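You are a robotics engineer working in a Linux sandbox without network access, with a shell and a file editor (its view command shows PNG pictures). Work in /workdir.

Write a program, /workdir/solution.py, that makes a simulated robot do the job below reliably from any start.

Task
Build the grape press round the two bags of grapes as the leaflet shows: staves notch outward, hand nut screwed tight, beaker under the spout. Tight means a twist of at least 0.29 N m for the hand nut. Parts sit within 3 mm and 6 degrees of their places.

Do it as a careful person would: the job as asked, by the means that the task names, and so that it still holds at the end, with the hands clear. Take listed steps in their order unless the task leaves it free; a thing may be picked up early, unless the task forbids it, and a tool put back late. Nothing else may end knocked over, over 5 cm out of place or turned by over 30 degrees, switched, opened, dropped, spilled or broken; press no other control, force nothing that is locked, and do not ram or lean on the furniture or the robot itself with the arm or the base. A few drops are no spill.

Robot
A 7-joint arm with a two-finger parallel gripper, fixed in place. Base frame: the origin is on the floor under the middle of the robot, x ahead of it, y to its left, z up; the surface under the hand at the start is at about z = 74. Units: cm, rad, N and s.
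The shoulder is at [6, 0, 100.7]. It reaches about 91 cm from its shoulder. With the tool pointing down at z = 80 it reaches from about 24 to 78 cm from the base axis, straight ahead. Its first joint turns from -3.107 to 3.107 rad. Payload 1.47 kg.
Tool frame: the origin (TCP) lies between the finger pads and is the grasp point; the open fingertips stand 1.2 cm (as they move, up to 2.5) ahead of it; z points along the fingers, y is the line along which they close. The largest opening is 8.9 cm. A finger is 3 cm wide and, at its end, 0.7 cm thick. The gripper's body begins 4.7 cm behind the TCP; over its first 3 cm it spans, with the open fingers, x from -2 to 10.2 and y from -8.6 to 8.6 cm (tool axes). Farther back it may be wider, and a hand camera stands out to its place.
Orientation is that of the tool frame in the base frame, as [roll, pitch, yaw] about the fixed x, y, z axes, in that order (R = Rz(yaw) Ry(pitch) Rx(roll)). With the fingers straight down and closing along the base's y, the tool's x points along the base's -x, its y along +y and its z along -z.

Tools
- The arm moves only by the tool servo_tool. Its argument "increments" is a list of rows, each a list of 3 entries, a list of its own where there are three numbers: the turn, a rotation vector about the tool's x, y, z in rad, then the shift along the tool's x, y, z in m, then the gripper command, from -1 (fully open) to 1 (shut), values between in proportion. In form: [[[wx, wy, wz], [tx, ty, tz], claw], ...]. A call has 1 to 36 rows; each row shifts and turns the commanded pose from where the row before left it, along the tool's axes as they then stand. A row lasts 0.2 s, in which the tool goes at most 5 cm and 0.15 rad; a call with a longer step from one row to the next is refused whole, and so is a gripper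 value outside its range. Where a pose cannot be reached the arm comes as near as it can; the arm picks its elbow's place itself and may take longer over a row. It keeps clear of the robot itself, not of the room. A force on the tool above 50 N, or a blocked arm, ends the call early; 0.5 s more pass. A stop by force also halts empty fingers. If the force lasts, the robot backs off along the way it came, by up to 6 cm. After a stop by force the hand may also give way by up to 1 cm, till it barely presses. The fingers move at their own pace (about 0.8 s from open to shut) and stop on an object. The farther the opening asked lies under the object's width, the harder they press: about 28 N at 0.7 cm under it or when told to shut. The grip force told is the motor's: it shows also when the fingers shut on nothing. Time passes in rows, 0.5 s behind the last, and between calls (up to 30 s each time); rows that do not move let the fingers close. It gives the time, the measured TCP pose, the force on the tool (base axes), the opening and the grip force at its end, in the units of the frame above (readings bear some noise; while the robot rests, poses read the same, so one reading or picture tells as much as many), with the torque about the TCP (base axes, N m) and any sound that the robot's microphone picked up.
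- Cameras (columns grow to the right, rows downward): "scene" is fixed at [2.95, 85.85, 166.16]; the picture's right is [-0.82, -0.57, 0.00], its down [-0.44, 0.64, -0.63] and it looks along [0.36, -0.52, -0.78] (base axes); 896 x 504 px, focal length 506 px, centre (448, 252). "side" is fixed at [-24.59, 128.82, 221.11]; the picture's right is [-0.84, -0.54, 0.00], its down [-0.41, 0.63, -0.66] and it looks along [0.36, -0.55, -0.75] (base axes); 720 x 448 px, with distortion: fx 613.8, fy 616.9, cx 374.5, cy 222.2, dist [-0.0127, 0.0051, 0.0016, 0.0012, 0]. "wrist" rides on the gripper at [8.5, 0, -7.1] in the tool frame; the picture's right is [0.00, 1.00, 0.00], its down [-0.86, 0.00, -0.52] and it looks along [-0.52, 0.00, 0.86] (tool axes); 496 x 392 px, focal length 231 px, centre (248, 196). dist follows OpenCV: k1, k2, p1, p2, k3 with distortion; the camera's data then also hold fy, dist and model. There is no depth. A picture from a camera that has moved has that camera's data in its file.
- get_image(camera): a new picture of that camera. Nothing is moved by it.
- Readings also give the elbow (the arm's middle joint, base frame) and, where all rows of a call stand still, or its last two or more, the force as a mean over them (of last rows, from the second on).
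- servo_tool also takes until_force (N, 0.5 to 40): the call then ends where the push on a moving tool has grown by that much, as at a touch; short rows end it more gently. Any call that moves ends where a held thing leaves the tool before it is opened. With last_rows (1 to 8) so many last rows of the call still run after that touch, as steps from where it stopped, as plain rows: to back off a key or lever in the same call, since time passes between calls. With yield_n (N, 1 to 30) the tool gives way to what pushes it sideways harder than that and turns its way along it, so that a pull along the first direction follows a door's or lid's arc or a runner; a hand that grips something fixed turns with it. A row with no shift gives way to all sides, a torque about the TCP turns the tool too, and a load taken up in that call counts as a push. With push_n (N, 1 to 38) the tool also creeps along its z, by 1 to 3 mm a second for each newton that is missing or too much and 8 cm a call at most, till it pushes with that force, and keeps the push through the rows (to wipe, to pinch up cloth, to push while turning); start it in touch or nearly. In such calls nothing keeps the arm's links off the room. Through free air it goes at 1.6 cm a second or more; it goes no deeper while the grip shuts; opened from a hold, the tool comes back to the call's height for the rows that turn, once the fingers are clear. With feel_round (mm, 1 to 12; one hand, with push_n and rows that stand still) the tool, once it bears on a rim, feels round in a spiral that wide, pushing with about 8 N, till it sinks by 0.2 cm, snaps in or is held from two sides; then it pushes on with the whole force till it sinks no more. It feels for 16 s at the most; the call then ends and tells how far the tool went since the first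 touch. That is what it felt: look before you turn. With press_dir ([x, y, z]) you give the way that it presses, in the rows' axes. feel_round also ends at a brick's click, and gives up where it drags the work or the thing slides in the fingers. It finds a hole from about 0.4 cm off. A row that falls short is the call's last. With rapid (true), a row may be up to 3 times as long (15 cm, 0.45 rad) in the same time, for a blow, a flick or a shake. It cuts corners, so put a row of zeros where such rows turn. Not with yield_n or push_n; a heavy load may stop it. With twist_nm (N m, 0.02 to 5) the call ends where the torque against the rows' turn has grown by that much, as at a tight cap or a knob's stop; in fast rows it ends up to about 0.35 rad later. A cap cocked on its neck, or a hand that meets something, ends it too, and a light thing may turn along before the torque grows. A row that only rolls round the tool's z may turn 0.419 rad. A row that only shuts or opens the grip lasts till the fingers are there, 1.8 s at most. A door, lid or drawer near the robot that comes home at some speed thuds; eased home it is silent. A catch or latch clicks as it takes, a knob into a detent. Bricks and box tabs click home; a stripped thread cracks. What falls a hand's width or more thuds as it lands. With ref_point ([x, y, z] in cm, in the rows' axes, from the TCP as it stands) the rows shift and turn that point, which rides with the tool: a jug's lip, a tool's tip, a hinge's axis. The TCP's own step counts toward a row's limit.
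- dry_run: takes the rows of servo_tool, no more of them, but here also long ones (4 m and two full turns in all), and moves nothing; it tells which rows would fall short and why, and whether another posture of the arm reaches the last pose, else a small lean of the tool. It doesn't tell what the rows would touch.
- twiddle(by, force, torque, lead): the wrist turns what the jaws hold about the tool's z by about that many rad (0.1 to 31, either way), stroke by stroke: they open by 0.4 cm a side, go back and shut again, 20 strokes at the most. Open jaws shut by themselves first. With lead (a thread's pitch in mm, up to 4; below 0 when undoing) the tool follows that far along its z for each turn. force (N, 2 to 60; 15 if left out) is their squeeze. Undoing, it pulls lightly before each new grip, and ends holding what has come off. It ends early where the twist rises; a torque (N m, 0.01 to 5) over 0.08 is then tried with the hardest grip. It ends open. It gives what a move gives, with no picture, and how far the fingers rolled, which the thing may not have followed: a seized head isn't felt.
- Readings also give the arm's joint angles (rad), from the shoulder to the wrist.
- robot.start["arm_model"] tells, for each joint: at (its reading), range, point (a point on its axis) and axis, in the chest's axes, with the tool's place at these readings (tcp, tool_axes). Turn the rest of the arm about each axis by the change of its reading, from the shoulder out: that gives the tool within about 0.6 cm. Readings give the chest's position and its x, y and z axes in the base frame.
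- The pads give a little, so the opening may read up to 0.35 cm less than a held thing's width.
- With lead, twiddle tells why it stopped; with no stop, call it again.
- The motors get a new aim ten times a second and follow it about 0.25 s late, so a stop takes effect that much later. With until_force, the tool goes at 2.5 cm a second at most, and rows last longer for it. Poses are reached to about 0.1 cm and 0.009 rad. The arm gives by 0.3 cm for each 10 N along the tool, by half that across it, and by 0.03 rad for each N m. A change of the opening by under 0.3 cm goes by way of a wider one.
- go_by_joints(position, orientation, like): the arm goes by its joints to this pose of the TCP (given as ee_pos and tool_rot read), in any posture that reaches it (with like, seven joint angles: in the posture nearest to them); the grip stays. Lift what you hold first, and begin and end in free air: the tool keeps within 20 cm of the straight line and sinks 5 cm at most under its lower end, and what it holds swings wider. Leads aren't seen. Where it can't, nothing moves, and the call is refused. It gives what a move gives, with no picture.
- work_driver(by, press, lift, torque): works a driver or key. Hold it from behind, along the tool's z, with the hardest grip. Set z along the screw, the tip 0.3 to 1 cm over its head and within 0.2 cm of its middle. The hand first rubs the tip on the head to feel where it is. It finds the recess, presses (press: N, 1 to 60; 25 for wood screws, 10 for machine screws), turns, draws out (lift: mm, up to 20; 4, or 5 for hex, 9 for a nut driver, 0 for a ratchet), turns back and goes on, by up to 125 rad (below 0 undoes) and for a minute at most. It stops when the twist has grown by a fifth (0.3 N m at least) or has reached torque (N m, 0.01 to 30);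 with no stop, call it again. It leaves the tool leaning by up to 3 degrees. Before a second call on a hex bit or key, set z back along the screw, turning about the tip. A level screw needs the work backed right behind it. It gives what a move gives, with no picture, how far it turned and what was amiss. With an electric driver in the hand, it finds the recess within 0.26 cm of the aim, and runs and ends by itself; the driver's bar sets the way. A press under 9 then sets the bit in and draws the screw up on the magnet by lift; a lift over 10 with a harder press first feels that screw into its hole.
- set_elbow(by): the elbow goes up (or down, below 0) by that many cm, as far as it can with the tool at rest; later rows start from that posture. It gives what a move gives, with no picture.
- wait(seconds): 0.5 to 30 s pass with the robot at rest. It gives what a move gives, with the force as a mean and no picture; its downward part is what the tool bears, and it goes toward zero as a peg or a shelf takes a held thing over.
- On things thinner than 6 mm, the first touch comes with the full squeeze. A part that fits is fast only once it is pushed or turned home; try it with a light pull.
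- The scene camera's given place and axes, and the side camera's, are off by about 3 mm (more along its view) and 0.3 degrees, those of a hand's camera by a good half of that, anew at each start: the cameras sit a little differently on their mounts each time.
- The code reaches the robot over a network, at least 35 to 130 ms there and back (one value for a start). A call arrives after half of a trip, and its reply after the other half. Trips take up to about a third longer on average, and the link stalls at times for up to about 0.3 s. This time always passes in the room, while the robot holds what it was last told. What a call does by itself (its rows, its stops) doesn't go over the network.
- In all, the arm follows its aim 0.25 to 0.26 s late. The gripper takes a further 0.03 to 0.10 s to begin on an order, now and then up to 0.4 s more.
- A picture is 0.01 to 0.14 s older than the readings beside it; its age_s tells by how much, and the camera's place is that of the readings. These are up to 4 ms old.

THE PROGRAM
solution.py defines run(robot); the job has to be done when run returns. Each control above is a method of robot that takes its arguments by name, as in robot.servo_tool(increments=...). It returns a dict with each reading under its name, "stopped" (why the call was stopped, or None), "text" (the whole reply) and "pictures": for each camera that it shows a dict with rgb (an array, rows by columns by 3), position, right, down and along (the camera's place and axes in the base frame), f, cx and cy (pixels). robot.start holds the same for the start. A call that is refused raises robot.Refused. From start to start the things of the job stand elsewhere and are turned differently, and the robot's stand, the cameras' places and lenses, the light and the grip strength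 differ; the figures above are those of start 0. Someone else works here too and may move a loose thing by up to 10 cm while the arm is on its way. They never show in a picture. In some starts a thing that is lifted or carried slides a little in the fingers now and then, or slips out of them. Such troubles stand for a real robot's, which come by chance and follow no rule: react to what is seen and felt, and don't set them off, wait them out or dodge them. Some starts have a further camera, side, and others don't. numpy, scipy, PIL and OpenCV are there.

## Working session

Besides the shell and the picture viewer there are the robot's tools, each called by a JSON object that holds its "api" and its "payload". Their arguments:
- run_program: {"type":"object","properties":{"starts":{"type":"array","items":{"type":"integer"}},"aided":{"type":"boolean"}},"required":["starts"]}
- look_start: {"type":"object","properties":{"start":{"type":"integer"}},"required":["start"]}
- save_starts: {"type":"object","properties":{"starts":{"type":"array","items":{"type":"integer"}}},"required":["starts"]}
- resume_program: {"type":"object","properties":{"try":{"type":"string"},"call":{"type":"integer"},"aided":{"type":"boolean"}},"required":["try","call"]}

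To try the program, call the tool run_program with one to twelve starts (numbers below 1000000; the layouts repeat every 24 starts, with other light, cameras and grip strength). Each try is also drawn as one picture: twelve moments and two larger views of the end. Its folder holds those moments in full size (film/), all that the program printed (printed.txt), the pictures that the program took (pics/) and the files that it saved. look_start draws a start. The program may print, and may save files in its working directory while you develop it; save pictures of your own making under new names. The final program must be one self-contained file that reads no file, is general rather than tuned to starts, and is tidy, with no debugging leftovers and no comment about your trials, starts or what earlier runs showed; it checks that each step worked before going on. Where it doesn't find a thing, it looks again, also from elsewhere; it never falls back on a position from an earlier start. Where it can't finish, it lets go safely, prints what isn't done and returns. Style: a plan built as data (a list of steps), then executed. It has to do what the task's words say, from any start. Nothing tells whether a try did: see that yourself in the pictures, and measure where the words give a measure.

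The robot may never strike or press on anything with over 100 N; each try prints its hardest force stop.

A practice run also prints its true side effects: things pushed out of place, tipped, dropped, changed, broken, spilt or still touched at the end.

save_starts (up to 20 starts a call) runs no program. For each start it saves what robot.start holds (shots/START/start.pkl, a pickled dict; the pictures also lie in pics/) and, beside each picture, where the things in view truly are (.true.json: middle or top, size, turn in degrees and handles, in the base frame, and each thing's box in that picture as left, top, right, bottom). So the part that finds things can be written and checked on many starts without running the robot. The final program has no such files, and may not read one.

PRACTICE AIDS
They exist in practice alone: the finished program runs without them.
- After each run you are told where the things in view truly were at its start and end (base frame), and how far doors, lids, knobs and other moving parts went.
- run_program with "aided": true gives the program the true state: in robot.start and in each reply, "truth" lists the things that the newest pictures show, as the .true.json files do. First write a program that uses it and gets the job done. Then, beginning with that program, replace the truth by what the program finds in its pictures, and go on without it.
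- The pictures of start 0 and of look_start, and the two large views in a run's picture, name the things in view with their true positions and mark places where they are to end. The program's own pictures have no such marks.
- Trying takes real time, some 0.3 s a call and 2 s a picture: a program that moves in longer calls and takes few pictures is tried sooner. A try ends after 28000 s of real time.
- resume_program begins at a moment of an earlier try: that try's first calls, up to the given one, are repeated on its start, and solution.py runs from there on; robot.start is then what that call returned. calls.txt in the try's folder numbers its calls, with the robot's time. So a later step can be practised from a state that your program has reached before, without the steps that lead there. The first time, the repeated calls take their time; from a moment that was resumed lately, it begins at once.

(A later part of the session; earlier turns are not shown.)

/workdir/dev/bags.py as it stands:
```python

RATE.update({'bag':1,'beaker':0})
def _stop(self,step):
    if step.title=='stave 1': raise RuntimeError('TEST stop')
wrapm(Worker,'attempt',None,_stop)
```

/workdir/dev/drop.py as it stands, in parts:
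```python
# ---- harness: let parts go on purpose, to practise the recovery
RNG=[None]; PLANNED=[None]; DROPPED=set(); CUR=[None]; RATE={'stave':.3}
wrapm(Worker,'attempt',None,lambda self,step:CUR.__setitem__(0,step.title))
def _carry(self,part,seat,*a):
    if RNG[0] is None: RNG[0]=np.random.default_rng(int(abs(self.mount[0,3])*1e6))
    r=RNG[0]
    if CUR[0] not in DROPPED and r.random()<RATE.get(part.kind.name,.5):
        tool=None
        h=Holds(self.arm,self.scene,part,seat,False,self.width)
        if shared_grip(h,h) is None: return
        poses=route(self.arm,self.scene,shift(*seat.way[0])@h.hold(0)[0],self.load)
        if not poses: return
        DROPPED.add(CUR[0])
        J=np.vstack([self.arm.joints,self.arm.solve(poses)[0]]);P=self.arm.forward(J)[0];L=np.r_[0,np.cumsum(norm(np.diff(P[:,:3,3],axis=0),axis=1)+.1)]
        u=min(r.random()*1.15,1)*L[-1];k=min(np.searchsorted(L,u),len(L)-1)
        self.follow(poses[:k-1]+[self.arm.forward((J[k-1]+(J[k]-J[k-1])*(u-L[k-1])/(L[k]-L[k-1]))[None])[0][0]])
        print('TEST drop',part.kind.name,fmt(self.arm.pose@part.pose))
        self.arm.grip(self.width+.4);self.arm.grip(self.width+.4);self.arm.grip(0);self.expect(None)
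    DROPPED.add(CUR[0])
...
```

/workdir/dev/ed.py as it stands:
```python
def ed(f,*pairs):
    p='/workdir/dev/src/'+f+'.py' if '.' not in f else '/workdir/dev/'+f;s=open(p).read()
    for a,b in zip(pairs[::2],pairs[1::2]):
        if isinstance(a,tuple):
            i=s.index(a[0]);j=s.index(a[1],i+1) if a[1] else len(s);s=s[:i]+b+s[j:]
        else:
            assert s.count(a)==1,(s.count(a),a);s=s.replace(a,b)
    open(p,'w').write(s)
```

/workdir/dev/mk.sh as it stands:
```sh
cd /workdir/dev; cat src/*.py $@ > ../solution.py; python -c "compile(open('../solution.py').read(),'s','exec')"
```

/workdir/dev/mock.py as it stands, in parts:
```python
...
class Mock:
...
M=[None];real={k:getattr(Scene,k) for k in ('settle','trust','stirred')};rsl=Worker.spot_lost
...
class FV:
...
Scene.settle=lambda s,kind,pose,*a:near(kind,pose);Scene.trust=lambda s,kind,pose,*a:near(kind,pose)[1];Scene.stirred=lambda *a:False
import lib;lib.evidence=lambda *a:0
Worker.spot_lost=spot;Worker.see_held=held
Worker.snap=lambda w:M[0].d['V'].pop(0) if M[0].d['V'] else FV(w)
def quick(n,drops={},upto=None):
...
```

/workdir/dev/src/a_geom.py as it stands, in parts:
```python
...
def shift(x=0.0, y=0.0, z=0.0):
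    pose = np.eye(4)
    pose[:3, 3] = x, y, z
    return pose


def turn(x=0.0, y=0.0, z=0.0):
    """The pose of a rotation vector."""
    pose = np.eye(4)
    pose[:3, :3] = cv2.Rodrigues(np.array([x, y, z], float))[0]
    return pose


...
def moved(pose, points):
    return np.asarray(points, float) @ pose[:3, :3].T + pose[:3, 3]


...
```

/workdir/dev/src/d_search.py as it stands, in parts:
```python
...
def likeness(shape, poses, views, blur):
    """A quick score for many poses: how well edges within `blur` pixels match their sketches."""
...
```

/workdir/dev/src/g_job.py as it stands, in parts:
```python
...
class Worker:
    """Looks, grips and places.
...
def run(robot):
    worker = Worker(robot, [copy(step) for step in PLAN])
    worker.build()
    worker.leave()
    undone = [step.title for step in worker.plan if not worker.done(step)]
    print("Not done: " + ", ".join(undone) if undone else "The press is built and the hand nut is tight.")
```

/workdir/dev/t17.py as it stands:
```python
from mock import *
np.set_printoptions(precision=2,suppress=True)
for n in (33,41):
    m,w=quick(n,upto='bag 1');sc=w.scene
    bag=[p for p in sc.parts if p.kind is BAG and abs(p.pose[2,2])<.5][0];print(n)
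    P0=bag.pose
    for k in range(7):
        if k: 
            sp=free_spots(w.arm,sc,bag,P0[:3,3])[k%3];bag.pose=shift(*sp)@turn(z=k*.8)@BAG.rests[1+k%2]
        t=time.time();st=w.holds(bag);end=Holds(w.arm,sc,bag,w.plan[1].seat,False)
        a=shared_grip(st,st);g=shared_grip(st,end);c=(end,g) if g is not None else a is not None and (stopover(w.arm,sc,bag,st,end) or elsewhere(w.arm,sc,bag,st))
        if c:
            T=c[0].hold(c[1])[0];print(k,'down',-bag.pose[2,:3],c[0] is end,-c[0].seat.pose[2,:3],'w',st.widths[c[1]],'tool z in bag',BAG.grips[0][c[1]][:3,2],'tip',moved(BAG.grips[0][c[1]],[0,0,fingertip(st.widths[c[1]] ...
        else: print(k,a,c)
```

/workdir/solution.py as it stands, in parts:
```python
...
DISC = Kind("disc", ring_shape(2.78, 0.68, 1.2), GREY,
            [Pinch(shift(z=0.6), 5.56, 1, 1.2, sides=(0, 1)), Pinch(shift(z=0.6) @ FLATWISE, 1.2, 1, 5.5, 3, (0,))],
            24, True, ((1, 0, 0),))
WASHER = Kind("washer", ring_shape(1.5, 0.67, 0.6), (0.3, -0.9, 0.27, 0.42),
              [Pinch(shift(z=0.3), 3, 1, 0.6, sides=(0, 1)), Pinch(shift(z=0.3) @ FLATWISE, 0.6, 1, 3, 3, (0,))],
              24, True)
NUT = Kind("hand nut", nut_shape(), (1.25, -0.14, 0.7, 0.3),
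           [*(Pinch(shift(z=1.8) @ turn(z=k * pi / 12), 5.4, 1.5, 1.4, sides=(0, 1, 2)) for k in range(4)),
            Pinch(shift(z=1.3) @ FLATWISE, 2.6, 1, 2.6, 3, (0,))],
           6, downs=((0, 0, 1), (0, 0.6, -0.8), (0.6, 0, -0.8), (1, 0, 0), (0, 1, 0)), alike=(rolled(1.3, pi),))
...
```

```bash
cd /workdir/dev; export OMP_NUM_THREADS=1 OPENBLAS_NUM_THREADS=1
python - <<'E'
from ed import ed
ed('bb_kinds','turn(z=1.17) @ shift(1.18, 0.335), 8.35, 2.4, 3, 1, (3,), (3.6,))','turn(z=1.27) @ shift(0.98, 0.21), 8.55, 2, 3, 1, (3,), (2.85,))')
E
timeout 500 python t17.py; grep -h -A12 "grip bag w 3.8" ../runs/020_start27/printed.txt | grep -m3 " L\[" | cut -c1-120
```

```text
33
0 down [-0.15  0.88  0.45] False [-0. -0. -1.] w 8.55 tool z in bag [ 0.26  0.83 -0.5 ] tip [ 0.42 -0.53  2.29] tool z [-0.71 -0.5  -0.5 ] cost 1.3 23.5
1 down [-0.  1. -0.] True [ 0.  0. -1.] w 8.55 tool z in bag [ 0.26  0.83 -0.5 ] tip [ 0.42 -0.53  3.49] tool z [ 0.4  -0.77 -0.5 ] cost 1.7 0.4
2 down [-0. -1. -0.] False [-0. -1. -0.] w 5.8 tool z in bag [-0. -1.  0.] tip [-0.   -1.66  2.9 ] tool z [-0.  0. -1.] cost 0.2 3.6
3 down [-0.  1. -0.] True [ 0.  0. -1.] w 8.55 tool z in bag [ 0.29  0.92 -0.26] tip [ 0.52 -0.18  3.47] tool z [ 0.45 -0.85 -0.26] cost 1.6 0.8
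4 down [-0. -1. -0.] True [ 0.  0. -1.] w 8.6 tool z in bag [-0.   -0.71  0.71] tip [ 0.   -0.63  2.62] tool z [-0.5   0.5  -0.71] cost 3.6 0.4
5 down [-0.  1. -0.] False [-0.  1. -0.] w 5.8 tool z in bag [ 0.  1. -0.] tip [1.64 0.1  2.9 ] tool z [ 0. -0. -1.] cost 0.6 5.4
6 down [-0. -1. -0.] True [ 0.  0. -1.] w 8.6 tool z in bag [-0.   -0.71  0.71] tip [ 0.   -0.63  2.62] tool z [-0.5   0.5  -0.71] cost 3.6 0.3
41
0 down [-0.01 -0.95  0.32] False [-0. -0. -1.] w 8.6 tool z in bag [-0.   -0.97  0.26] tip [-0.   -1.31  2.69] tool z [ 0.9   0.34 -0.26] cost 1.9 5.3
1 down [-0.  1. -0.] False [-0.  1. -0.] w 5.8 tool z in bag [ 0.  1. -0.] tip [0.  1.5 2.9] tool z [ 0.  0. -1.] cost 0.2 3.8
2 down [-0. -1. -0.] False [-0. -0. -1.] w 8.6 tool z in bag [-0.   -0.87 -0.5 ] tip [ 0.   -0.94  1.9 ] tool z [ 0.74  0.45 -0.5 ] cost 2.4 2.7
3 down [-0.  1. -0.] True [-0. -0. -1.] w 8.55 tool z in bag [ 0.21  0.68 -0.71] tip [ 0.32 -0.82  3.51] tool z [ 0.68 -0.21 -0.71] cost 1.8 0.3
4 down [-0. -1. -0.] False [-0. -0. -1.] w 8.6 tool z in bag [-0.   -0.87  0.5 ] tip [ 0.   -0.94  3.3 ] tool z [-0.31 -0.81 -0.5 ] cost 2.5 3.6
5 down [-0.  1. -0.] True [-0. -0. -1.] w 8.55 tool z in bag [ 0.21  0.68 -0.71] tip [ 0.32 -0.82  3.51] tool z [ 0.68 -0.21 -0.71] cost 1.8 0.5
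6 down [-0. -1. -0.] False [-0. -0. -1.] w 8.6 tool z in bag [-0.   -0.87 -0.5 ] tip [ 0.   -0.94  1.9 ] tool z [ 0.74  0.45 -0.5 ] cost 2.4 2.5
  #61 servo8 u14 t120 L[23.32 7.56 5.10] u2,-1 y120.7 F[-0.2  0.1 -0.9] o3.72  
  #62 go_by  t122 L[23.37 7.50 8.47] u1,1 y120.8 F[-0.3  1.  -1.5] o3.72  
  #63 go_by  t122 L[23.36 7.52 8.48] u2,-1 y120.8 F[ 0.9 -0.4 -1.4] o3.72  
```

```bash
cd /workdir/dev; export OMP_NUM_THREADS=1 OPENBLAS_NUM_THREADS=1
python - <<'E'
from ed import ed
ed('drop.py','r.random()*1.15','r.uniform(*SPAN)',"RATE={'stave':.3}","RATE={'stave':.3}; SPAN=[0,1.15]")
ed('bags.py',"RATE.update","SPAN[:]=.2,.65\nRATE.update")
E
(timeout 500 python mock.py 45 > /tmp/a.txt 2>&1 & timeout 500 python mock.py 41 > /tmp/b.txt 2>&1; wait); cat /tmp/a.txt /tmp/b.txt | uniq -c | tail -20; sh mk.sh debug.py drop.py bags.py
```

```text
      1   File "/workdir/dev/src/g_job.py", line 510, in run
      1     worker.build()
      1     ~~~~~~~~~~~~^^
      1   File "/workdir/dev/src/g_job.py", line 490, in build
      1     self.attempt(step)
      1     ~~~~~~~~~~~~^^^^^^
      1   File "/workdir/dev/src/g_job.py", line 479, in attempt
      1     views = self.inspect(step.part)
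      1   File "/workdir/dev/src/g_job.py", line 204, in inspect
      1     if scene.examine(part, views) < 0.32:
      1        ~~~~~~~~~~~~~^^^^^^^^^^^^^
      1   File "/workdir/dev/src/dd_scene.py", line 159, in examine
      1     starts += [rough, *leaders(kind.shape, nudged, likeness(kind.shape, nudged, views, 2), 4, 0.4)]
      1                                                    ~~~~~~~~^^^^^^^^^^^^^^^^^^^^^^^^^^^^^^
      1   File "/workdir/dev/src/d_search.py", line 24, in likeness
      1     shown = np.flatnonzero(view.shows(middles) & (norm(middles - view.eye, axis=1) < 0.26 * view.focal))
      1                            ^^^^^^^^^^
      1 AttributeError: 'FV' object has no attribute 'shows'
      1 
      1 41 calls 14 cpu 5
```

```bash
cd /workdir/dev; export OMP_NUM_THREADS=1 OPENBLAS_NUM_THREADS=1
grep -q "lib.likeness" mock.py || python - <<'E'
from ed import ed
ed('mock.py',"import lib;lib.evidence=lambda *a:0\n","import lib;lib.evidence=lambda *a:0;lib.likeness=lambda s,p,v,b:np.zeros(len(p)) if isinstance(v[0],FV) else likeness(s,p,v,b)\n")
E
(timeout 500 python mock.py 45 > /tmp/a.txt 2>&1 & timeout 500 python mock.py 41 > /tmp/b.txt 2>&1; wait); cat /tmp/a.txt /tmp/b.txt | uniq -c | tail -20; sh mk.sh debug.py drop.py bags.py
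```

```text
      1 start 45
      1 The press is built and the hand nut is tight.
      1 45 calls 478 cpu 60
```

```bash
cd /workdir/dev; export OMP_NUM_THREADS=1 OPENBLAS_NUM_THREADS=1; free -m | head -2; ps aux --sort=-%cpu | head -5 | cut -c1-150
cat > t20.py <<'E'
from mock import *
import faulthandler;faulthandler.dump_traceback_later(int(sys.argv[2]),exit=True)
a=Worker.attempt
def att(w,s): print(s.title,s.attempts,round(time.process_time()),end='; ',flush=True);return a(w,s)
Worker.attempt=att
M[0]=Mock(int(sys.argv[1]));run(M[0])
E
python t20.py 41 150
```

```text
               total        used        free      shared  buff/cache   available
Mem:            3984         299        3755          13         109        3685
USER       PID %CPU %MEM    VSZ   RSS TTY      STAT START   TIME COMMAND
root         1  0.3  0.3  66288 13724 ?        S<Ll 13:21   1:16 /process_api --firecracker-init --addr 0.0.0.0:2024 --max-ws-buffer-size 32768 --bloc
root      5062  0.2  0.0      0     0 ?        I    18:12   0:11 [kdamond.0]
root        43  0.0  0.0      0     0 ?        SN   13:21   0:04 [khugepaged]
beaker under the spout 1 0; beaker under the spout 2 10; beaker under the spout 3 11; bag 1 1 11; bag 1 2 15; bag 2 1 16; bag 2 2 19; stave 1 1 20; stave 1 2 21; stave 2 1 21; stave 2 2 23; stave 3 1 23; stave 3 2 24; stave 4 1 25; stave 4 2 26; stave 5 1 27; stave 5 2 28; stave 6 1 28; stave 6 2 29; stave 7 1 30; stave 7 2 30; stave 8 1 31; stave 8 2 31; hoop 1 32; hoop 2 37; half plate 1 1 37; half plate 1 2 40; half plate 2 1 41; half plate 2 2 43; block 1 1 43; block 1 2 45; block 2 1 45; block 2 2 46; disc 1 47; disc: the hand cannot get at the disc
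disc 2 105; Timeout (0:02:30)!
Thread 0x00007fd774f54780 (most recent call first):
  File "/workdir/dev/src/a_geom.py", line 224 in gap
  File "/workdir/dev/src/dd_scene.py", line 79 in clearance
  File "/workdir/dev/src/f_plan.py", line 199 in free
  File "/workdir/dev/src/f_plan.py", line 211 in stroke_through
  File "/workdir/dev/src/f_plan.py", line 230 in stroke
  File "/workdir/dev/src/g_job.py", line 380 in shove
  File "/workdir/dev/src/g_job.py", line 450 in bring
  File "/workdir/dev/src/g_job.py", line 481 in attempt
  File "/workdir/dev/t20.py", line 4 in att
  File "/workdir/dev/src/g_job.py", line 490 in build
  File "/workdir/dev/src/g_job.py", line 510 in run
  File "/workdir/dev/t20.py", line 6 in <module>
```

```bash
cd /workdir/dev; export OMP_NUM_THREADS=1 OPENBLAS_NUM_THREADS=1; cat par.sh; timeout 200 python t8.py 41 41 | tail -1; python - <<'E'
from mock import *
np.set_printoptions(precision=2,suppress=True)
m,w=quick(41,upto='disc');sc=w.scene;B=inv(sc.press)
for p in sc.parts:
    if p.kind in (DISC,WASHER,NUT): print(p.kind.name,moved(B,p.middle),(B@p.pose)[:3,2],p.middle)
print(moved(B,w.arm.shoulder))
E
grep -m3 -E "found (disc|washer|hand nut)" ../runs/020_start41/printed.txt; ls -la /tmp/parts41.pkl
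```

```text
export OMP_NUM_THREADS=1 OPENBLAS_NUM_THREADS=1; python $1 $(seq 24 35) > /tmp/o1 2>&1 & python $1 $(seq 36 47) > /tmp/o2 2>&1; wait; cat /tmp/o1 /tmp/o2
41 bag 1:NONE[]stop(9s) hoop:4.2(1s) disc:NONE[s](0s)  16
washer [38.08  3.03  1.4 ] [-0.  0.  1.] [ 59.61 -20.24  75.4 ]
hand nut [  6.96 -18.24   1.3 ] [0. 0. 1.] [38.25 10.82 75.3 ]
disc [-55.68   7.12   2.14] [0.53 0.14 0.84] [63.44 73.53 76.14]
[ 17.69 -50.52  26.71]
    found washer [38.08 3.07 1.11] u-0,-0 y95.7 0.72
    found hand nut [6.97 -18.22 0.01] u0,0 y153.9 0.64
    found disc [44.53 13.72 1.15] u212,300 y90.3 0.58
-rw-r--r-- 1 agent agent 3332 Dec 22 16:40 /tmp/parts41.pkl
```

```bash
cd /workdir; ls dev dev/src; wc -l dev/src/*
```

```text
dev:
D0.npy
bags.py
collect.py
debug.py
drop.py
ed.py
ex1.py
ex_base.py
fix.pkl
kin.py
lg.sh
lib.py
m1.py
m2.py
m3.py
meas.py
mk.sh
mkr.py
mock.py
par.sh
sm.sh
src
src_old1
src_old2
t1.py
t10.py
t11.py
t12.py
t13.py
t14.py
t15.py
t16.py
t17.py
t18.py
t19.py
t2.py
t20.py
t3.py
t4.py
t5.py
t6.py
t7.py
t8.py
t9.py
torque.py
u.py
x_hand.py

dev/src:
a_geom.py
b_models.py
bb_kinds.py
c_vision.py
d_search.py
dd_scene.py
e_arm.py
f_plan.py
g_job.py
  227 dev/src/a_geom.py
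  115 dev/src/b_models.py
  151 dev/src/bb_kinds.py
  214 dev/src/c_vision.py
  113 dev/src/d_search.py
  221 dev/src/dd_scene.py
  125 dev/src/e_arm.py
  296 dev/src/f_plan.py
  513 dev/src/g_job.py
 1975 total
```

```bash
cd /workdir/dev/src; cat a_geom.py b_models.py bb_kinds.py
```

```text
"""Builds the grape press round the two bags of grapes, in the order of the leaflet.

Every part has a small solid model. Its pose is found by laying the model's edges over
pictures from the hand camera: before it is gripped, while it is held and after it is placed.
Units are cm, rad, N and s; a pose is a 4 x 4 matrix in the robot's base frame.
"""
from copy import copy
from dataclasses import dataclass
from functools import cache, cached_property
from itertools import product

import cv2
import numpy as np
from numpy import pi
from numpy.linalg import inv, norm
from scipy.sparse.csgraph import dijkstra
from scipy.spatial import ConvexHull, KDTree
from scipy.spatial.transform import Rotation

# ---------------------------------------------------------------- poses and solids

SIGHTS = np.array([[np.cos(up) * np.cos(a), np.cos(up) * np.sin(a), np.sin(up)]
                   for up in np.radians(np.arange(-80, 81, 20))
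                   for a in np.linspace(0, 2 * pi, round(4 + 14 * np.cos(up)), endpoint=False) + 0.1])


def shift(x=0.0, y=0.0, z=0.0):
    pose = np.eye(4)
    pose[:3, 3] = x, y, z
    return pose


def turn(x=0.0, y=0.0, z=0.0):
    """The pose of a rotation vector."""
    pose = np.eye(4)
    pose[:3, :3] = cv2.Rodrigues(np.array([x, y, z], float))[0]
    return pose


def rolled(height, x=0.0, y=0.0):
    """A turn about a level axis at some height."""
    return shift(z=height) @ turn(x, y) @ shift(z=-height)


def screw(six):
    """The pose of a shift (three numbers) and a rotation vector (three more)."""
    return shift(*six[:3]) @ turn(*six[3:])


def unscrew(pose):
    return np.r_[pose[:3, 3], Rotation.from_matrix(pose[:3, :3]).as_rotvec()]


def moved(pose, points):
    return np.asarray(points, float) @ pose[:3, :3].T + pose[:3, 3]


def unit(vectors):
    return vectors / np.maximum(norm(vectors, axis=-1, keepdims=True), 1e-9)


def wrap(angle):
    return (angle + pi) % (2 * pi) - pi


def bearing(vector):
    return np.arctan2(vector[1], vector[0])


def apart(a, b):
    """The distance and the angle between two poses."""
    six = unscrew(inv(a) @ b)
    return norm(six[:3]), norm(six[3:])


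def circle(radius, count=32, phase=0.0):
    angles = phase + np.arange(count) * 2 * pi / count
    return np.c_[radius * np.cos(angles), radius * np.sin(angles)]


def octagon(apothem):
    return circle(apothem / np.cos(pi / 8), 8, -pi / 8)


def rectangle(x0, x1, y0, y1):
    return np.array([[x0, y0], [x1, y0], [x1, y1], [x0, y1]], float)


def segment(radius, cut, count):
    """The part of a circle beyond the line y = cut."""
    first = np.arcsin(cut / radius)
    angles = np.linspace(first, pi - first, count + 1)
    return radius * np.c_[np.cos(angles), np.sin(angles)]


def level(outline, *heights):
    """The corners of an outline at each of some heights."""
    return np.vstack([np.c_[outline, np.full(len(outline), z)] for z in heights])


def box(x0, x1, y0, y1, z0, z1):
    return level(rectangle(x0, x1, y0, y1), z0, z1)


def faces_of(corners):
    """The planes of the convex hull, as outward normal and offset."""
    planes = ConvexHull(corners).equations
    same = np.abs(planes[:, None] - planes).max(axis=2) < 1e-4
    return planes[~np.tril(same, -1).any(axis=1)]


def edges_of(corners):
    """The hull's edges, each as its two ends and the normals of its two faces."""
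    planes = faces_of(corners)
    on = np.abs(corners @ planes[:, :3].T + planes[:, 3]) < 1e-4
    shared = np.triu(on.T.astype(int) @ on, 1)
    return [(*corners[on[:, i] & on[:, j]], planes[i, :3], planes[j, :3])
            for i, j in zip(*np.nonzero(shared == 2))]


def outline(points, normal=(0, 0, 1), closed=True):
    """Edges that lie in a face, such as the rim of a hole."""
    normal = np.array(normal, float)
    edges = [(a, b, normal, normal) for a, b in zip(points, np.roll(points, -1, axis=0))]
    return edges if closed else edges[:-1]


def along_edges(edges, step):
    """Cuts edges into short stretches. Gives their middles, spans and the normals beside them."""
    rows = []
    for a, b, left, right in edges:
        count = max(1, round(norm(b - a) / step))
        rows += [(a + (b - a) * (i + 0.5) / count, (b - a) / count, left, right) for i in range(count)]
    return np.reshape(rows, (-1, 4, 3)).swapaxes(0, 1)


class Shape:
    """A union of convex solids, with sample points along the edges that a camera may see.

    The edges are those of `solids` and the `lines`; `bulk` only takes up room.
    A `rounded` shape shows nothing but its outline.
    """

    def __init__(self, solids=(), lines=(), bulk=(), step=0.4, rounded=False):
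        self.solids = [*solids, *bulk]
        self.corners = np.vstack(self.solids)
        self.radius = norm(self.corners, axis=1).max()
        self.low, self.high = self.corners.min(axis=0), self.corners.max(axis=0)
        self.middle = (self.low + self.high) / 2
        planes = [faces_of(solid) for solid in self.solids]
        self.planes = np.vstack(planes).astype(np.float32)
        self.starts = np.cumsum([0] + [len(p) for p in planes[:-1]])
        edges = along_edges([edge for solid in solids for edge in edges_of(solid)], step)
        points, _, left, right = edges
        filled = [self.distance(points + 0.03 * way) < -1e-3 for way in (left - right, right - left, left + right)]
        seam = (filled[0] | filled[1]) & ~filled[2]
        self.points, self.spans, self.left, self.right = np.hstack([along_edges(lines, step), edges[:, ~seam]])
        bend = np.sum(self.left * self.right, axis=1)
        self.sharp = ((bend < 0.6) & (not rounded)) | (bend > 0.99999)

    @cached_property
    def frame(self):
        """Points on all corners and edges: where two shapes meet, one's frame is in the other."""
        edges = [edge for solid in self.solids for edge in edges_of(solid)]
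        return np.vstack([self.corners, along_edges(edges, 0.8)[0]])

    @cached_property
    def core(self):
        """Points spread evenly through the inside."""
        points = np.random.default_rng(0).uniform(self.low, self.high, (6000, 3))
        depth = -self.distance(points)
        return points[depth > min(0.25, 0.4 * np.median(depth[depth > 0]))]

    def over_planes(self, points):
        return np.float32(points) @ self.planes[:, :3].T + self.planes[:, 3]

    def distance(self, points):
        """About how far points lie outside the shape; below zero inside it."""
        return np.maximum.reduceat(self.over_planes(points), self.starts, axis=1).min(axis=1)

    def hides(self, points, eye, margin):
        """Which points the shape, grown by a margin, hides from the eye."""
        here, there = self.over_planes(points) - margin, self.over_planes(eye) - margin
        with np.errstate(divide="ignore", invalid="ignore"):
            crossing = here / (here - there)
        enter = np.where(here > 0, np.where(there > 0, 2, crossing), 0)
        leave = np.where((here <= 0) & (there > 0), crossing, 1)
        return (np.maximum.reduceat(enter, self.starts, axis=1)
                < np.minimum.reduceat(leave, self.starts, axis=1)).any(axis=1)

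    def seen_from(self, eye):
        """The numbers of the edge points that show from the eye."""
        sight = eye - self.points
        left, right = np.sum(sight * self.left, axis=1) > 0, np.sum(sight * self.right, axis=1) > 0
        chosen = np.flatnonzero((left != right) | (self.sharp & left))
        return chosen[~self.hides(self.points[chosen], eye, -0.02)]


@dataclass(eq=False)
class Body:
    shape: Shape
    pose: np.ndarray

    @property
    def middle(self):
        return moved(self.pose, self.shape.middle)

    @property
    def lowest(self):
        return (self.shape.corners @ self.pose[2, :3]).min() + self.pose[2, 3]

    def shifted(self, offset):
        return Body(self.shape, shift(*offset) @ self.pose)


def gap(body, others, enough=1.0):
    """The distance from a body to the nearest of the others, counted up to `enough`."""
    for other in others:
        if norm(body.pose[:3, 3] - other.pose[:3, 3]) > body.shape.radius + other.shape.radius + enough:
            continue
        for a, b in ((body, other), (other, body)):
            points = moved(inv(b.pose) @ a.pose, a.shape.frame)
            reach = (b.shape.high - b.shape.low) / 2 + max(enough, 0)
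            near = (np.abs(points - b.shape.middle) < reach).all(axis=1)
            if near.any():
                enough = min(enough, b.shape.distance(points[near]).min())
    return enough


# ---------------------------------------------------------------- models of the things

TABLE = 74.0
BOARD = 1.1
DOWN = np.diag([1.0, -1, -1, 1])


def drum(radius, *heights, count=32):
    return level(circle(radius, count), *heights)


def ring_shape(radius, hole, height):
    return Shape([drum(radius, 0, height)], outline(drum(hole, height, count=16))
                 + outline(drum(hole, 0, count=16), (0, 0, -1)))


def press_shape():
    """The base of the press. Its origin is on the table under the spindle, x toward the spout."""
    rims = [circle(radius, 24, pi / 24) for radius in (8.3, 7.93)]
    lines = outline(level(octagon(6.29), 9.2)) + outline(level(octagon(4.66), 9.16))
    lines += outline(level(rectangle(-8.78, 14.39, -8.59, 8.59), BOARD))
    lines += outline(drum(0.48, 21.03, count=12))
    for rim in rims:
        lines += outline(level(rim, 8.82), closed=False)
    lines += outline(drum(2.93, BOARD + 0.42) + [11.3, 0, 0])
    strokes = [[[8.1, side * 1.11, 8.82], [10.3, side * 1.11, 7.74]] for side in (-1, 1)]
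    bulk = [box(-8.8, 14.4, -8.6, 8.6, 0, BOARD), drum(4.6, 0, 1.8, count=12), drum(3.2, 0, 7, count=8),
            level(rims[0], 6.9, 7.3), box(-4.7, 4.7, -0.58, 0.58, 7, 8.75),
            np.vstack([drum(0.6, 7, 20.85, count=12), drum(0.48, 21.03, count=12)]),
            np.vstack([box(7.9, 8, -1.1, 1.1, 6.9, 8.8), box(10.3, 10.4, -1.1, 1.1, 6.9, 7.7)])]
    for k in range(8):
        spin = turn(z=k * pi / 4)
        strokes += [moved(spin, [[x, -1.6, z], [x, 1.6, z]]) for x, z in ((5.91, 9.2), (4.98, 9.16))]
        strokes += [moved(spin, [[5, y, 9.16], [5.8, y, 9.16]]) for y in (-1.73, 1.73)]
        bulk.append(moved(spin, level(np.vstack([octagon(6.29)[:2], octagon(4.68)[:2]]), 7, 9.16)))
        bulk.append(moved(spin, level(np.vstack([rims[0][:4], rims[1][:4:3]]), 7, 8.82)))
    for stroke in strokes:
        lines += outline(np.array(stroke), closed=False)
    return Shape(lines=lines, bulk=bulk, step=0.5)


def rack_shape():
    """The rack on its board. Its origin is on the table amid the eight pockets."""
    rails, lines = [], outline(level(rectangle(-13, 13, -6.3, 23.6), BOARD))
    for y in (-3.1, 3.1):
        rails += [box(-12, 12, y + side * 0.56, y + side * 1.29, BOARD, 3.3) for side in (-1, 1)]
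        for x, half in product((-6.2, 0, 6.2), (0.59, 1.29)):
            lines += outline(level(rectangle(x - half, x + half, y - 0.56, y + 0.56), 3.3))[1::2]
    return Shape(rails, lines, [box(-13, 13, -6.3, 23.6, 0, BOARD)], step=0.8)


def leaflet_shape():
    lean = turn(x=1.06)
    sheet = moved(lean, level(rectangle(-21, 21, 0.8, 30.6), 0))
    return Shape(lines=outline(sheet, lean[:3, 2]), bulk=[np.vstack([sheet, sheet * [1, 1, 0]])], step=1)


def bag_shape():
    plan = segment(4.48, 0.67, 10) - [0, 2.575]
    return Shape([np.vstack([level(0.9 * plan - [0, 0.03], 0, 5.8), level(plan, 0.43, 5.37)])], rounded=True)


def stave_shape():
    """A stave, upright, with its notch toward -y."""
    tenon = np.vstack([box(-1.7, 1.7, -0.15, 0.45, 7.2, 8.75), level(rectangle(-1.7, 1.7, 0.11, 0.45), 9.2)])
    seams = [edge for side in (-1, 1)
             for edge in outline(level([(side * 1.7, -0.15), (side * 1.7, 0.45)], 7.2), (side, 0, 0), False)]
    return Shape([box(-1.7, 1.7, -0.45, 0.45, 0, 7.2), tenon], seams, step=0.25)


def hoop_shape():
    wall = level(np.vstack([octagon(6)[:2], octagon(5.72)[:2]]), 0, 1.6)
    walls = [moved(turn(z=k * pi / 4), wall) for k in range(8)]
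    lines = [edge for solid in walls for edge in edges_of(solid) if norm(edge[1] - edge[0]) > 3]
    return Shape([box(side * 6, side * 8.4, -0.56, 0.56, 0, 1.6) for side in (-1, 1)], lines, walls)


def nut_shape():
    lobes = np.vstack([tip + circle(0.9, 18, bearing(tip) - pi / 6)[:4] for tip in circle(1.75, 6)])
    knob = np.vstack([level(0.95 * lobes, 1.0, 2.6), level(lobes, 1.25, 2.35)])
    return Shape([knob, drum(1.3, 0, 1.0, count=20)], outline(drum(0.64, 2.6, count=16))
                 + outline(drum(0.64, 0, count=16), (0, 0, -1)))


def fingertip(opening):
    """How far the fingertips stand ahead of the TCP."""
    return np.sqrt(5.5 ** 2 - (opening / 2 - 0.9) ** 2) - 2.99


@cache
def hand_shape(opening):
    """The gripper with its camera and the wrist, in the tool frame."""
    pad, tip = opening / 2, fingertip(opening)
    finger = [box(-1.5, 1.5, pad, pad + 0.7, tip - 2.2, tip),
              box(-1.6, 1.6, pad, pad + 1.15, tip - 4, tip - 2.1),
              np.vstack([box(-1.6, 1.6, pad + 0.4, pad + 1.7, tip - 5.1, tip - 4),
                         box(-1.6, 1.6, 1.3, 2.7, -8, -7)]),
              level([(pad + 1.2, tip - 4.1), (pad + 3, tip - 5.3), (5.3 + 0.8 * pad, tip - 6.3 - 0.4 * pad),
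                     (5.2 + 0.8 * pad, tip - 6.8 - 0.4 * pad), (4.5, -9.5)], -0.8, 0.8)[:, [2, 0, 1]]]
    body = [box(-2, 2, -5.2, 5.2, -7.7, -4.7),
            np.vstack([level(rectangle(-2, 2, -5.2, 5.2), -7.7), box(-3.8, 3.8, -4.6, 4.6, -15, -11)]),
            box(-6, -3, -2.2, 2.2, -13.6, -9), drum(5, -30, -15, count=8),
            box(7.2, 11.2, -2.2, 2.2, -10.3, -6.2),
            np.vstack([box(3, 4, -0.6, 0.6, -13.8, -12), box(8, 9, -0.6, 0.6, -10, -8.3)])]
    return Shape(bulk=finger + [solid * [1, -1, 1] for solid in finger] + body)


PRESS, RACK, LEAFLET = press_shape(), rack_shape(), leaflet_shape()
TRAY = Shape([box(-13, 13, -15, 15, 0, BOARD)], step=1)
BALL = Shape(bulk=[np.vstack([drum(6.5, -2.7, 2.7, count=8), drum(2.7, -6.5, 6.5, count=8)])])

# The bench that the press is fixed to, in the press's frame: its front edge and the walls.
BENCH_FRONT, SIDE_WALL, BACK_WALL = -23.0, 67.0, 54.0


# ---------------------------------------------------------------- the kinds of parts

@dataclass
class Pinch:
    """Two opposite faces for the pads. The frame lies between them; they span its x and z.

    The fingers may come from its `sides`, counted in quarter turns from its z to its x, to some `depths`.
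    """
    frame: np.ndarray
    width: float
    length: float
    height: float
    cost: float = 0.0
    sides: tuple = (0, 1, 2, 3)
    depths: tuple = (1.2, 1.8, 2.5, 3.2)


@dataclass(eq=False)
class Kind:
    """A kind of part. It looks the same after 1 / `folds` of a turn and, if `flips`, upside down.

    `hue` gives the middle and the spread of its colour, `downs` the ways it may lie once fallen
    and `alike` the moves after which it looks nearly the same.
    """
    name: str
    shape: Shape
    hue: tuple
    pinches: list
    folds: int = 1
    flips: bool = False
    downs: tuple = ()
    alike: tuple = ()

    @cached_property
    def twins(self):
        sides = [np.eye(4), rolled(self.shape.middle[2], y=pi)][:1 + self.flips]
        return np.array([side @ turn(z=2 * pi * k / self.folds) for side in sides for k in range(self.folds)])

    def nearest_twin(self, pose, goal):
        """The same pose, told in the way that is nearest to a goal."""
        twins = pose @ self.twins
        pose = twins[np.einsum("nij,ij->n", twins[:, :3, :3], goal[:3, :3]).argmax()]
        if self.folds > 2:
            pose = pose @ turn(z=bearing(goal[:3, 0] @ pose[:3, :3]))
        return pose

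    def resting(self, down):
        """The pose in which a direction of the part points down and it lies on the origin."""
        pose = np.eye(4)
        pose[:3, :3] = Rotation.align_vectors([[0, 0, -1]], [unit(np.array(down, float))])[0].as_matrix()
        return shift(*-moved(pose, self.shape.middle)[:2], -Body(self.shape, pose).lowest) @ pose

    @cached_property
    def rests(self):
        return [self.resting(down) for down in ((0, 0, -1), *self.downs)]

    @cached_property
    def tipped(self):
        """The ways to rest, level or leaning a little to some side."""
        tips = [np.eye(4)] + [turn(*axis, 0) for axis in circle(0.35, 6)]
        return [self.resting(-(tip @ rest)[2, :3]) for rest in self.rests for tip in tips]

    @cached_property
    def slants(self):
        """Poses with the middle at the origin and, all in all, every direction of the part downward."""
        downs = [SIGHTS[0]]
        for sight in SIGHTS:
            if np.max(self.twins[:, :3, :3] @ sight @ np.transpose(downs)) < 0.97:
                downs.append(sight)
        return [shift(*-moved(pose, self.shape.middle)) @ pose for pose in map(self.resting, downs)]

    def nearest_down(self, pose):
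        """The direction of the part that would point down if it came to rest from a pose."""
        downs = np.vstack([-(rest @ self.twins)[:, 2, :3] for rest in self.rests])
        return downs[np.argmin(downs @ pose[2, :3])]

    @cached_property
    def grips(self):
        """The ways to hold it: tool poses in its frame, with their widths and costs."""
        rows = [row for pinch in self.pinches for quarter in pinch.sides for row in self.grips_of(pinch, quarter)]
        return [np.array(column) for column in zip(*rows)]

    def grips_of(self, pinch, quarter):
        """The grips on a pinch from one of its four sides. A large patch near the weight is cheap."""
        frame = pinch.frame @ turn(y=quarter * pi / 2)
        wide, top = np.roll([pinch.length / 2, pinch.height / 2], quarter)
        steps = np.linspace(-0.95, 0.95, 20)
        face = np.array([(x * wide, 0, z * top) for x in steps for z in steps])
        points = moved(inv(frame), self.shape.frame)
        ledges = points[(np.abs(points[:, 1]) > pinch.width / 2 + 0.1) & (points[:, 2] < 0.01 - top), 2]
        bottom = ledges.max(initial=points[:, 2].min())
        weight = moved(inv(frame), self.shape.core.mean(axis=0))
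        floors = {max(top - depth, bottom + min(0.1 * (top - bottom) + 0.08, 0.25)) for depth in pinch.depths}
        for floor, offset, lean in product(floors, np.linspace(-1, 1, 19) * (wide + 1.2), np.arange(-4, 5) * pi / 12):
            height = floor + 1.5 * abs(np.sin(lean))
            tips = shift(offset - np.tan(lean) * (top - height) / 2, 0, height) @ turn(y=lean) @ DOWN
            x, _, z = moved(inv(tips), face).T
            touched = (np.abs(x) < 1.5) & (z < 0) & (z > -3.6)
            area = touched.mean() * 4 * wide * top
            if area > min(0.35, 1.2 * wide * top):
                patch = face[touched]
                lever = abs(patch[:, 0].mean() - weight[0]) / norm(patch.std(axis=0))
                cost = pinch.cost + 1.5 / area + 0.1 * lever + 0.4 * abs(x[touched].mean())
                for side in (0, pi):
                    yield frame @ tips @ shift(z=-fingertip(pinch.width - 0.3)) @ turn(z=side), pinch.width, cost


GREY, WOOD = (0.1, -0.08, 0.2, 0.2), (0.38, -0.53, 0.22, 0.25)
ENDWISE, FLATWISE = turn(z=pi / 2), turn(x=pi / 2)
BEAKER = Kind("beaker", Shape([np.vstack([drum(2.52, 0), drum(2.61, 4.6)])], outline(drum(2.32, 4.6))),
              (0.13, -0.12, 0.25, 0.28),
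              [Pinch(shift(z=2.3), 5.2, 1, 4.6, sides=(0, 1, 2)), Pinch(shift(z=2.3) @ FLATWISE, 4.6, 3, 5, 4, (0,))],
              24, downs=((1, 0, 0), (0, 0, 1)), alike=(rolled(2.3, pi),))
BAG = Kind("bag", bag_shape(), (0.36, 0.05, 0.33, 0.19),
           [Pinch(shift(z=2.9), 3.8, 3.2, 5, sides=(0, 1)),
            Pinch(shift(0, -0.3, 2.9) @ FLATWISE, 5.8, 5, 2.8, sides=(0, 1, 2)),
            Pinch(shift(0, -1.2, 2.9) @ ENDWISE, 8.6, 1.2, 3, 1, (1,), (1.2,)),
            Pinch(shift(0, -2.575, 2.9) @ turn(z=1.27) @ shift(0.98, 0.21), 8.55, 2, 3, 1, (3,), (2.85,))],
           flips=True, downs=((0, -1, 0), (0, 1, 0)), alike=tuple(rolled(2.9, k * pi / 2) for k in (1, 2, 3)))
STAVE = Kind("stave", stave_shape(), WOOD,
             [Pinch(shift(0, 0.15, 8.15), 0.6, 3.4, 1.5, sides=(0, 1, 3)),
              Pinch(shift(z=4.6) @ ENDWISE, 3.4, 0.9, 9.2, 2), Pinch(shift(z=3.6), 0.9, 3.4, 7.2, 3, (1, 2, 3))],
             downs=((0, 1, 0), (0, -1, 0), (1, 0, 0), (-1, 0, 0)),
             alike=(turn(z=pi), *(rolled(z, *spin) for z in (3.6, 4.6) for spin in pi * np.eye(2))))
HOOP = Kind("hoop", hoop_shape(), GREY,
            [Pinch(shift(7.2, 0, 0.8), 1.12, 2.4, 1.6, sides=(0, 1)),
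             *(Pinch(turn(z=k * pi / 4) @ shift(0, 5.86, 0.8), 0.28, 3, 1.6, sides=(0,)) for k in (-1, 0, 1)),
             *(Pinch(turn(z=k * pi / 4) @ shift(0, -5, 0.8) @ FLATWISE, 1.6, 1, 2, 5, (0,)) for k in (-1, 0, 1)),
             Pinch(shift(7.2, 0, 0.8) @ FLATWISE, 1.6, 2.4, 1.12, 4, (1,))], 2, True)
PLATE = Kind("half plate", Shape([level(segment(4.85, 0.66, 12) - [0, 2.6], 0, 1.2),
                                  box(-3.08, 3.08, -0.6, 0.6, 1.2, 2.6)]), WOOD,
             [Pinch(shift(z=1.9), 1.2, 6.16, 1.4, sides=(0, 1, 3)),
              Pinch(shift(z=1.9) @ ENDWISE, 6.16, 1.2, 1.4, sides=(0, 1, 3)),
              Pinch(shift(0, 0.155, 0.6), 4.19, 3, 1.2, 1.5), Pinch(shift(z=1.3) @ FLATWISE, 2.6, 6.16, 1.2, 3)],
             downs=((0, -1, 0), (0, 1.4, 1.65), (0, -1.4, 1.34), (0, 0, 1)))
BLOCK = Kind("block", Shape([box(-3.9, 3.9, -1, 1, 0, 2.2)]), (0.2, -0.39, 0.2, 0.22),
             [Pinch(shift(z=1.1), 2, 7.8, 2.2, sides=(0, 1)), Pinch(shift(z=1.1) @ ENDWISE, 7.8, 2, 2.2, sides=(0, 1)),
              Pinch(shift(z=1.1) @ FLATWISE, 2.2, 7.8, 2, sides=(0, 1))],
             2, True, ((0, 1, 0), (1, 0, 0)), (rolled(1.1, pi / 2),))
DISC = Kind("disc", ring_shape(2.78, 0.68, 1.2), GREY,
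            [Pinch(shift(z=0.6), 5.56, 1, 1.2, sides=(0, 1)), Pinch(shift(z=0.6) @ FLATWISE, 1.2, 1, 5.5, 3, (0,))],
            24, True, ((1, 0, 0),))
WASHER = Kind("washer", ring_shape(1.5, 0.67, 0.6), (0.3, -0.9, 0.27, 0.42),
              [Pinch(shift(z=0.3), 3, 1, 0.6, sides=(0, 1)), Pinch(shift(z=0.3) @ FLATWISE, 0.6, 1, 3, 3, (0,))],
              24, True)
NUT = Kind("hand nut", nut_shape(), (1.25, -0.14, 0.7, 0.3),
           [*(Pinch(shift(z=1.8) @ turn(z=k * pi / 12), 5.4, 1.5, 1.4, sides=(0, 1, 2)) for k in range(4)),
            Pinch(shift(z=1.3) @ FLATWISE, 2.6, 1, 2.6, 3, (0,))],
           6, downs=((0, 0, 1), (0, 0.6, -0.8), (0.6, 0, -0.8), (1, 0, 0), (0, 1, 0)), alike=(rolled(1.3, pi),))
```

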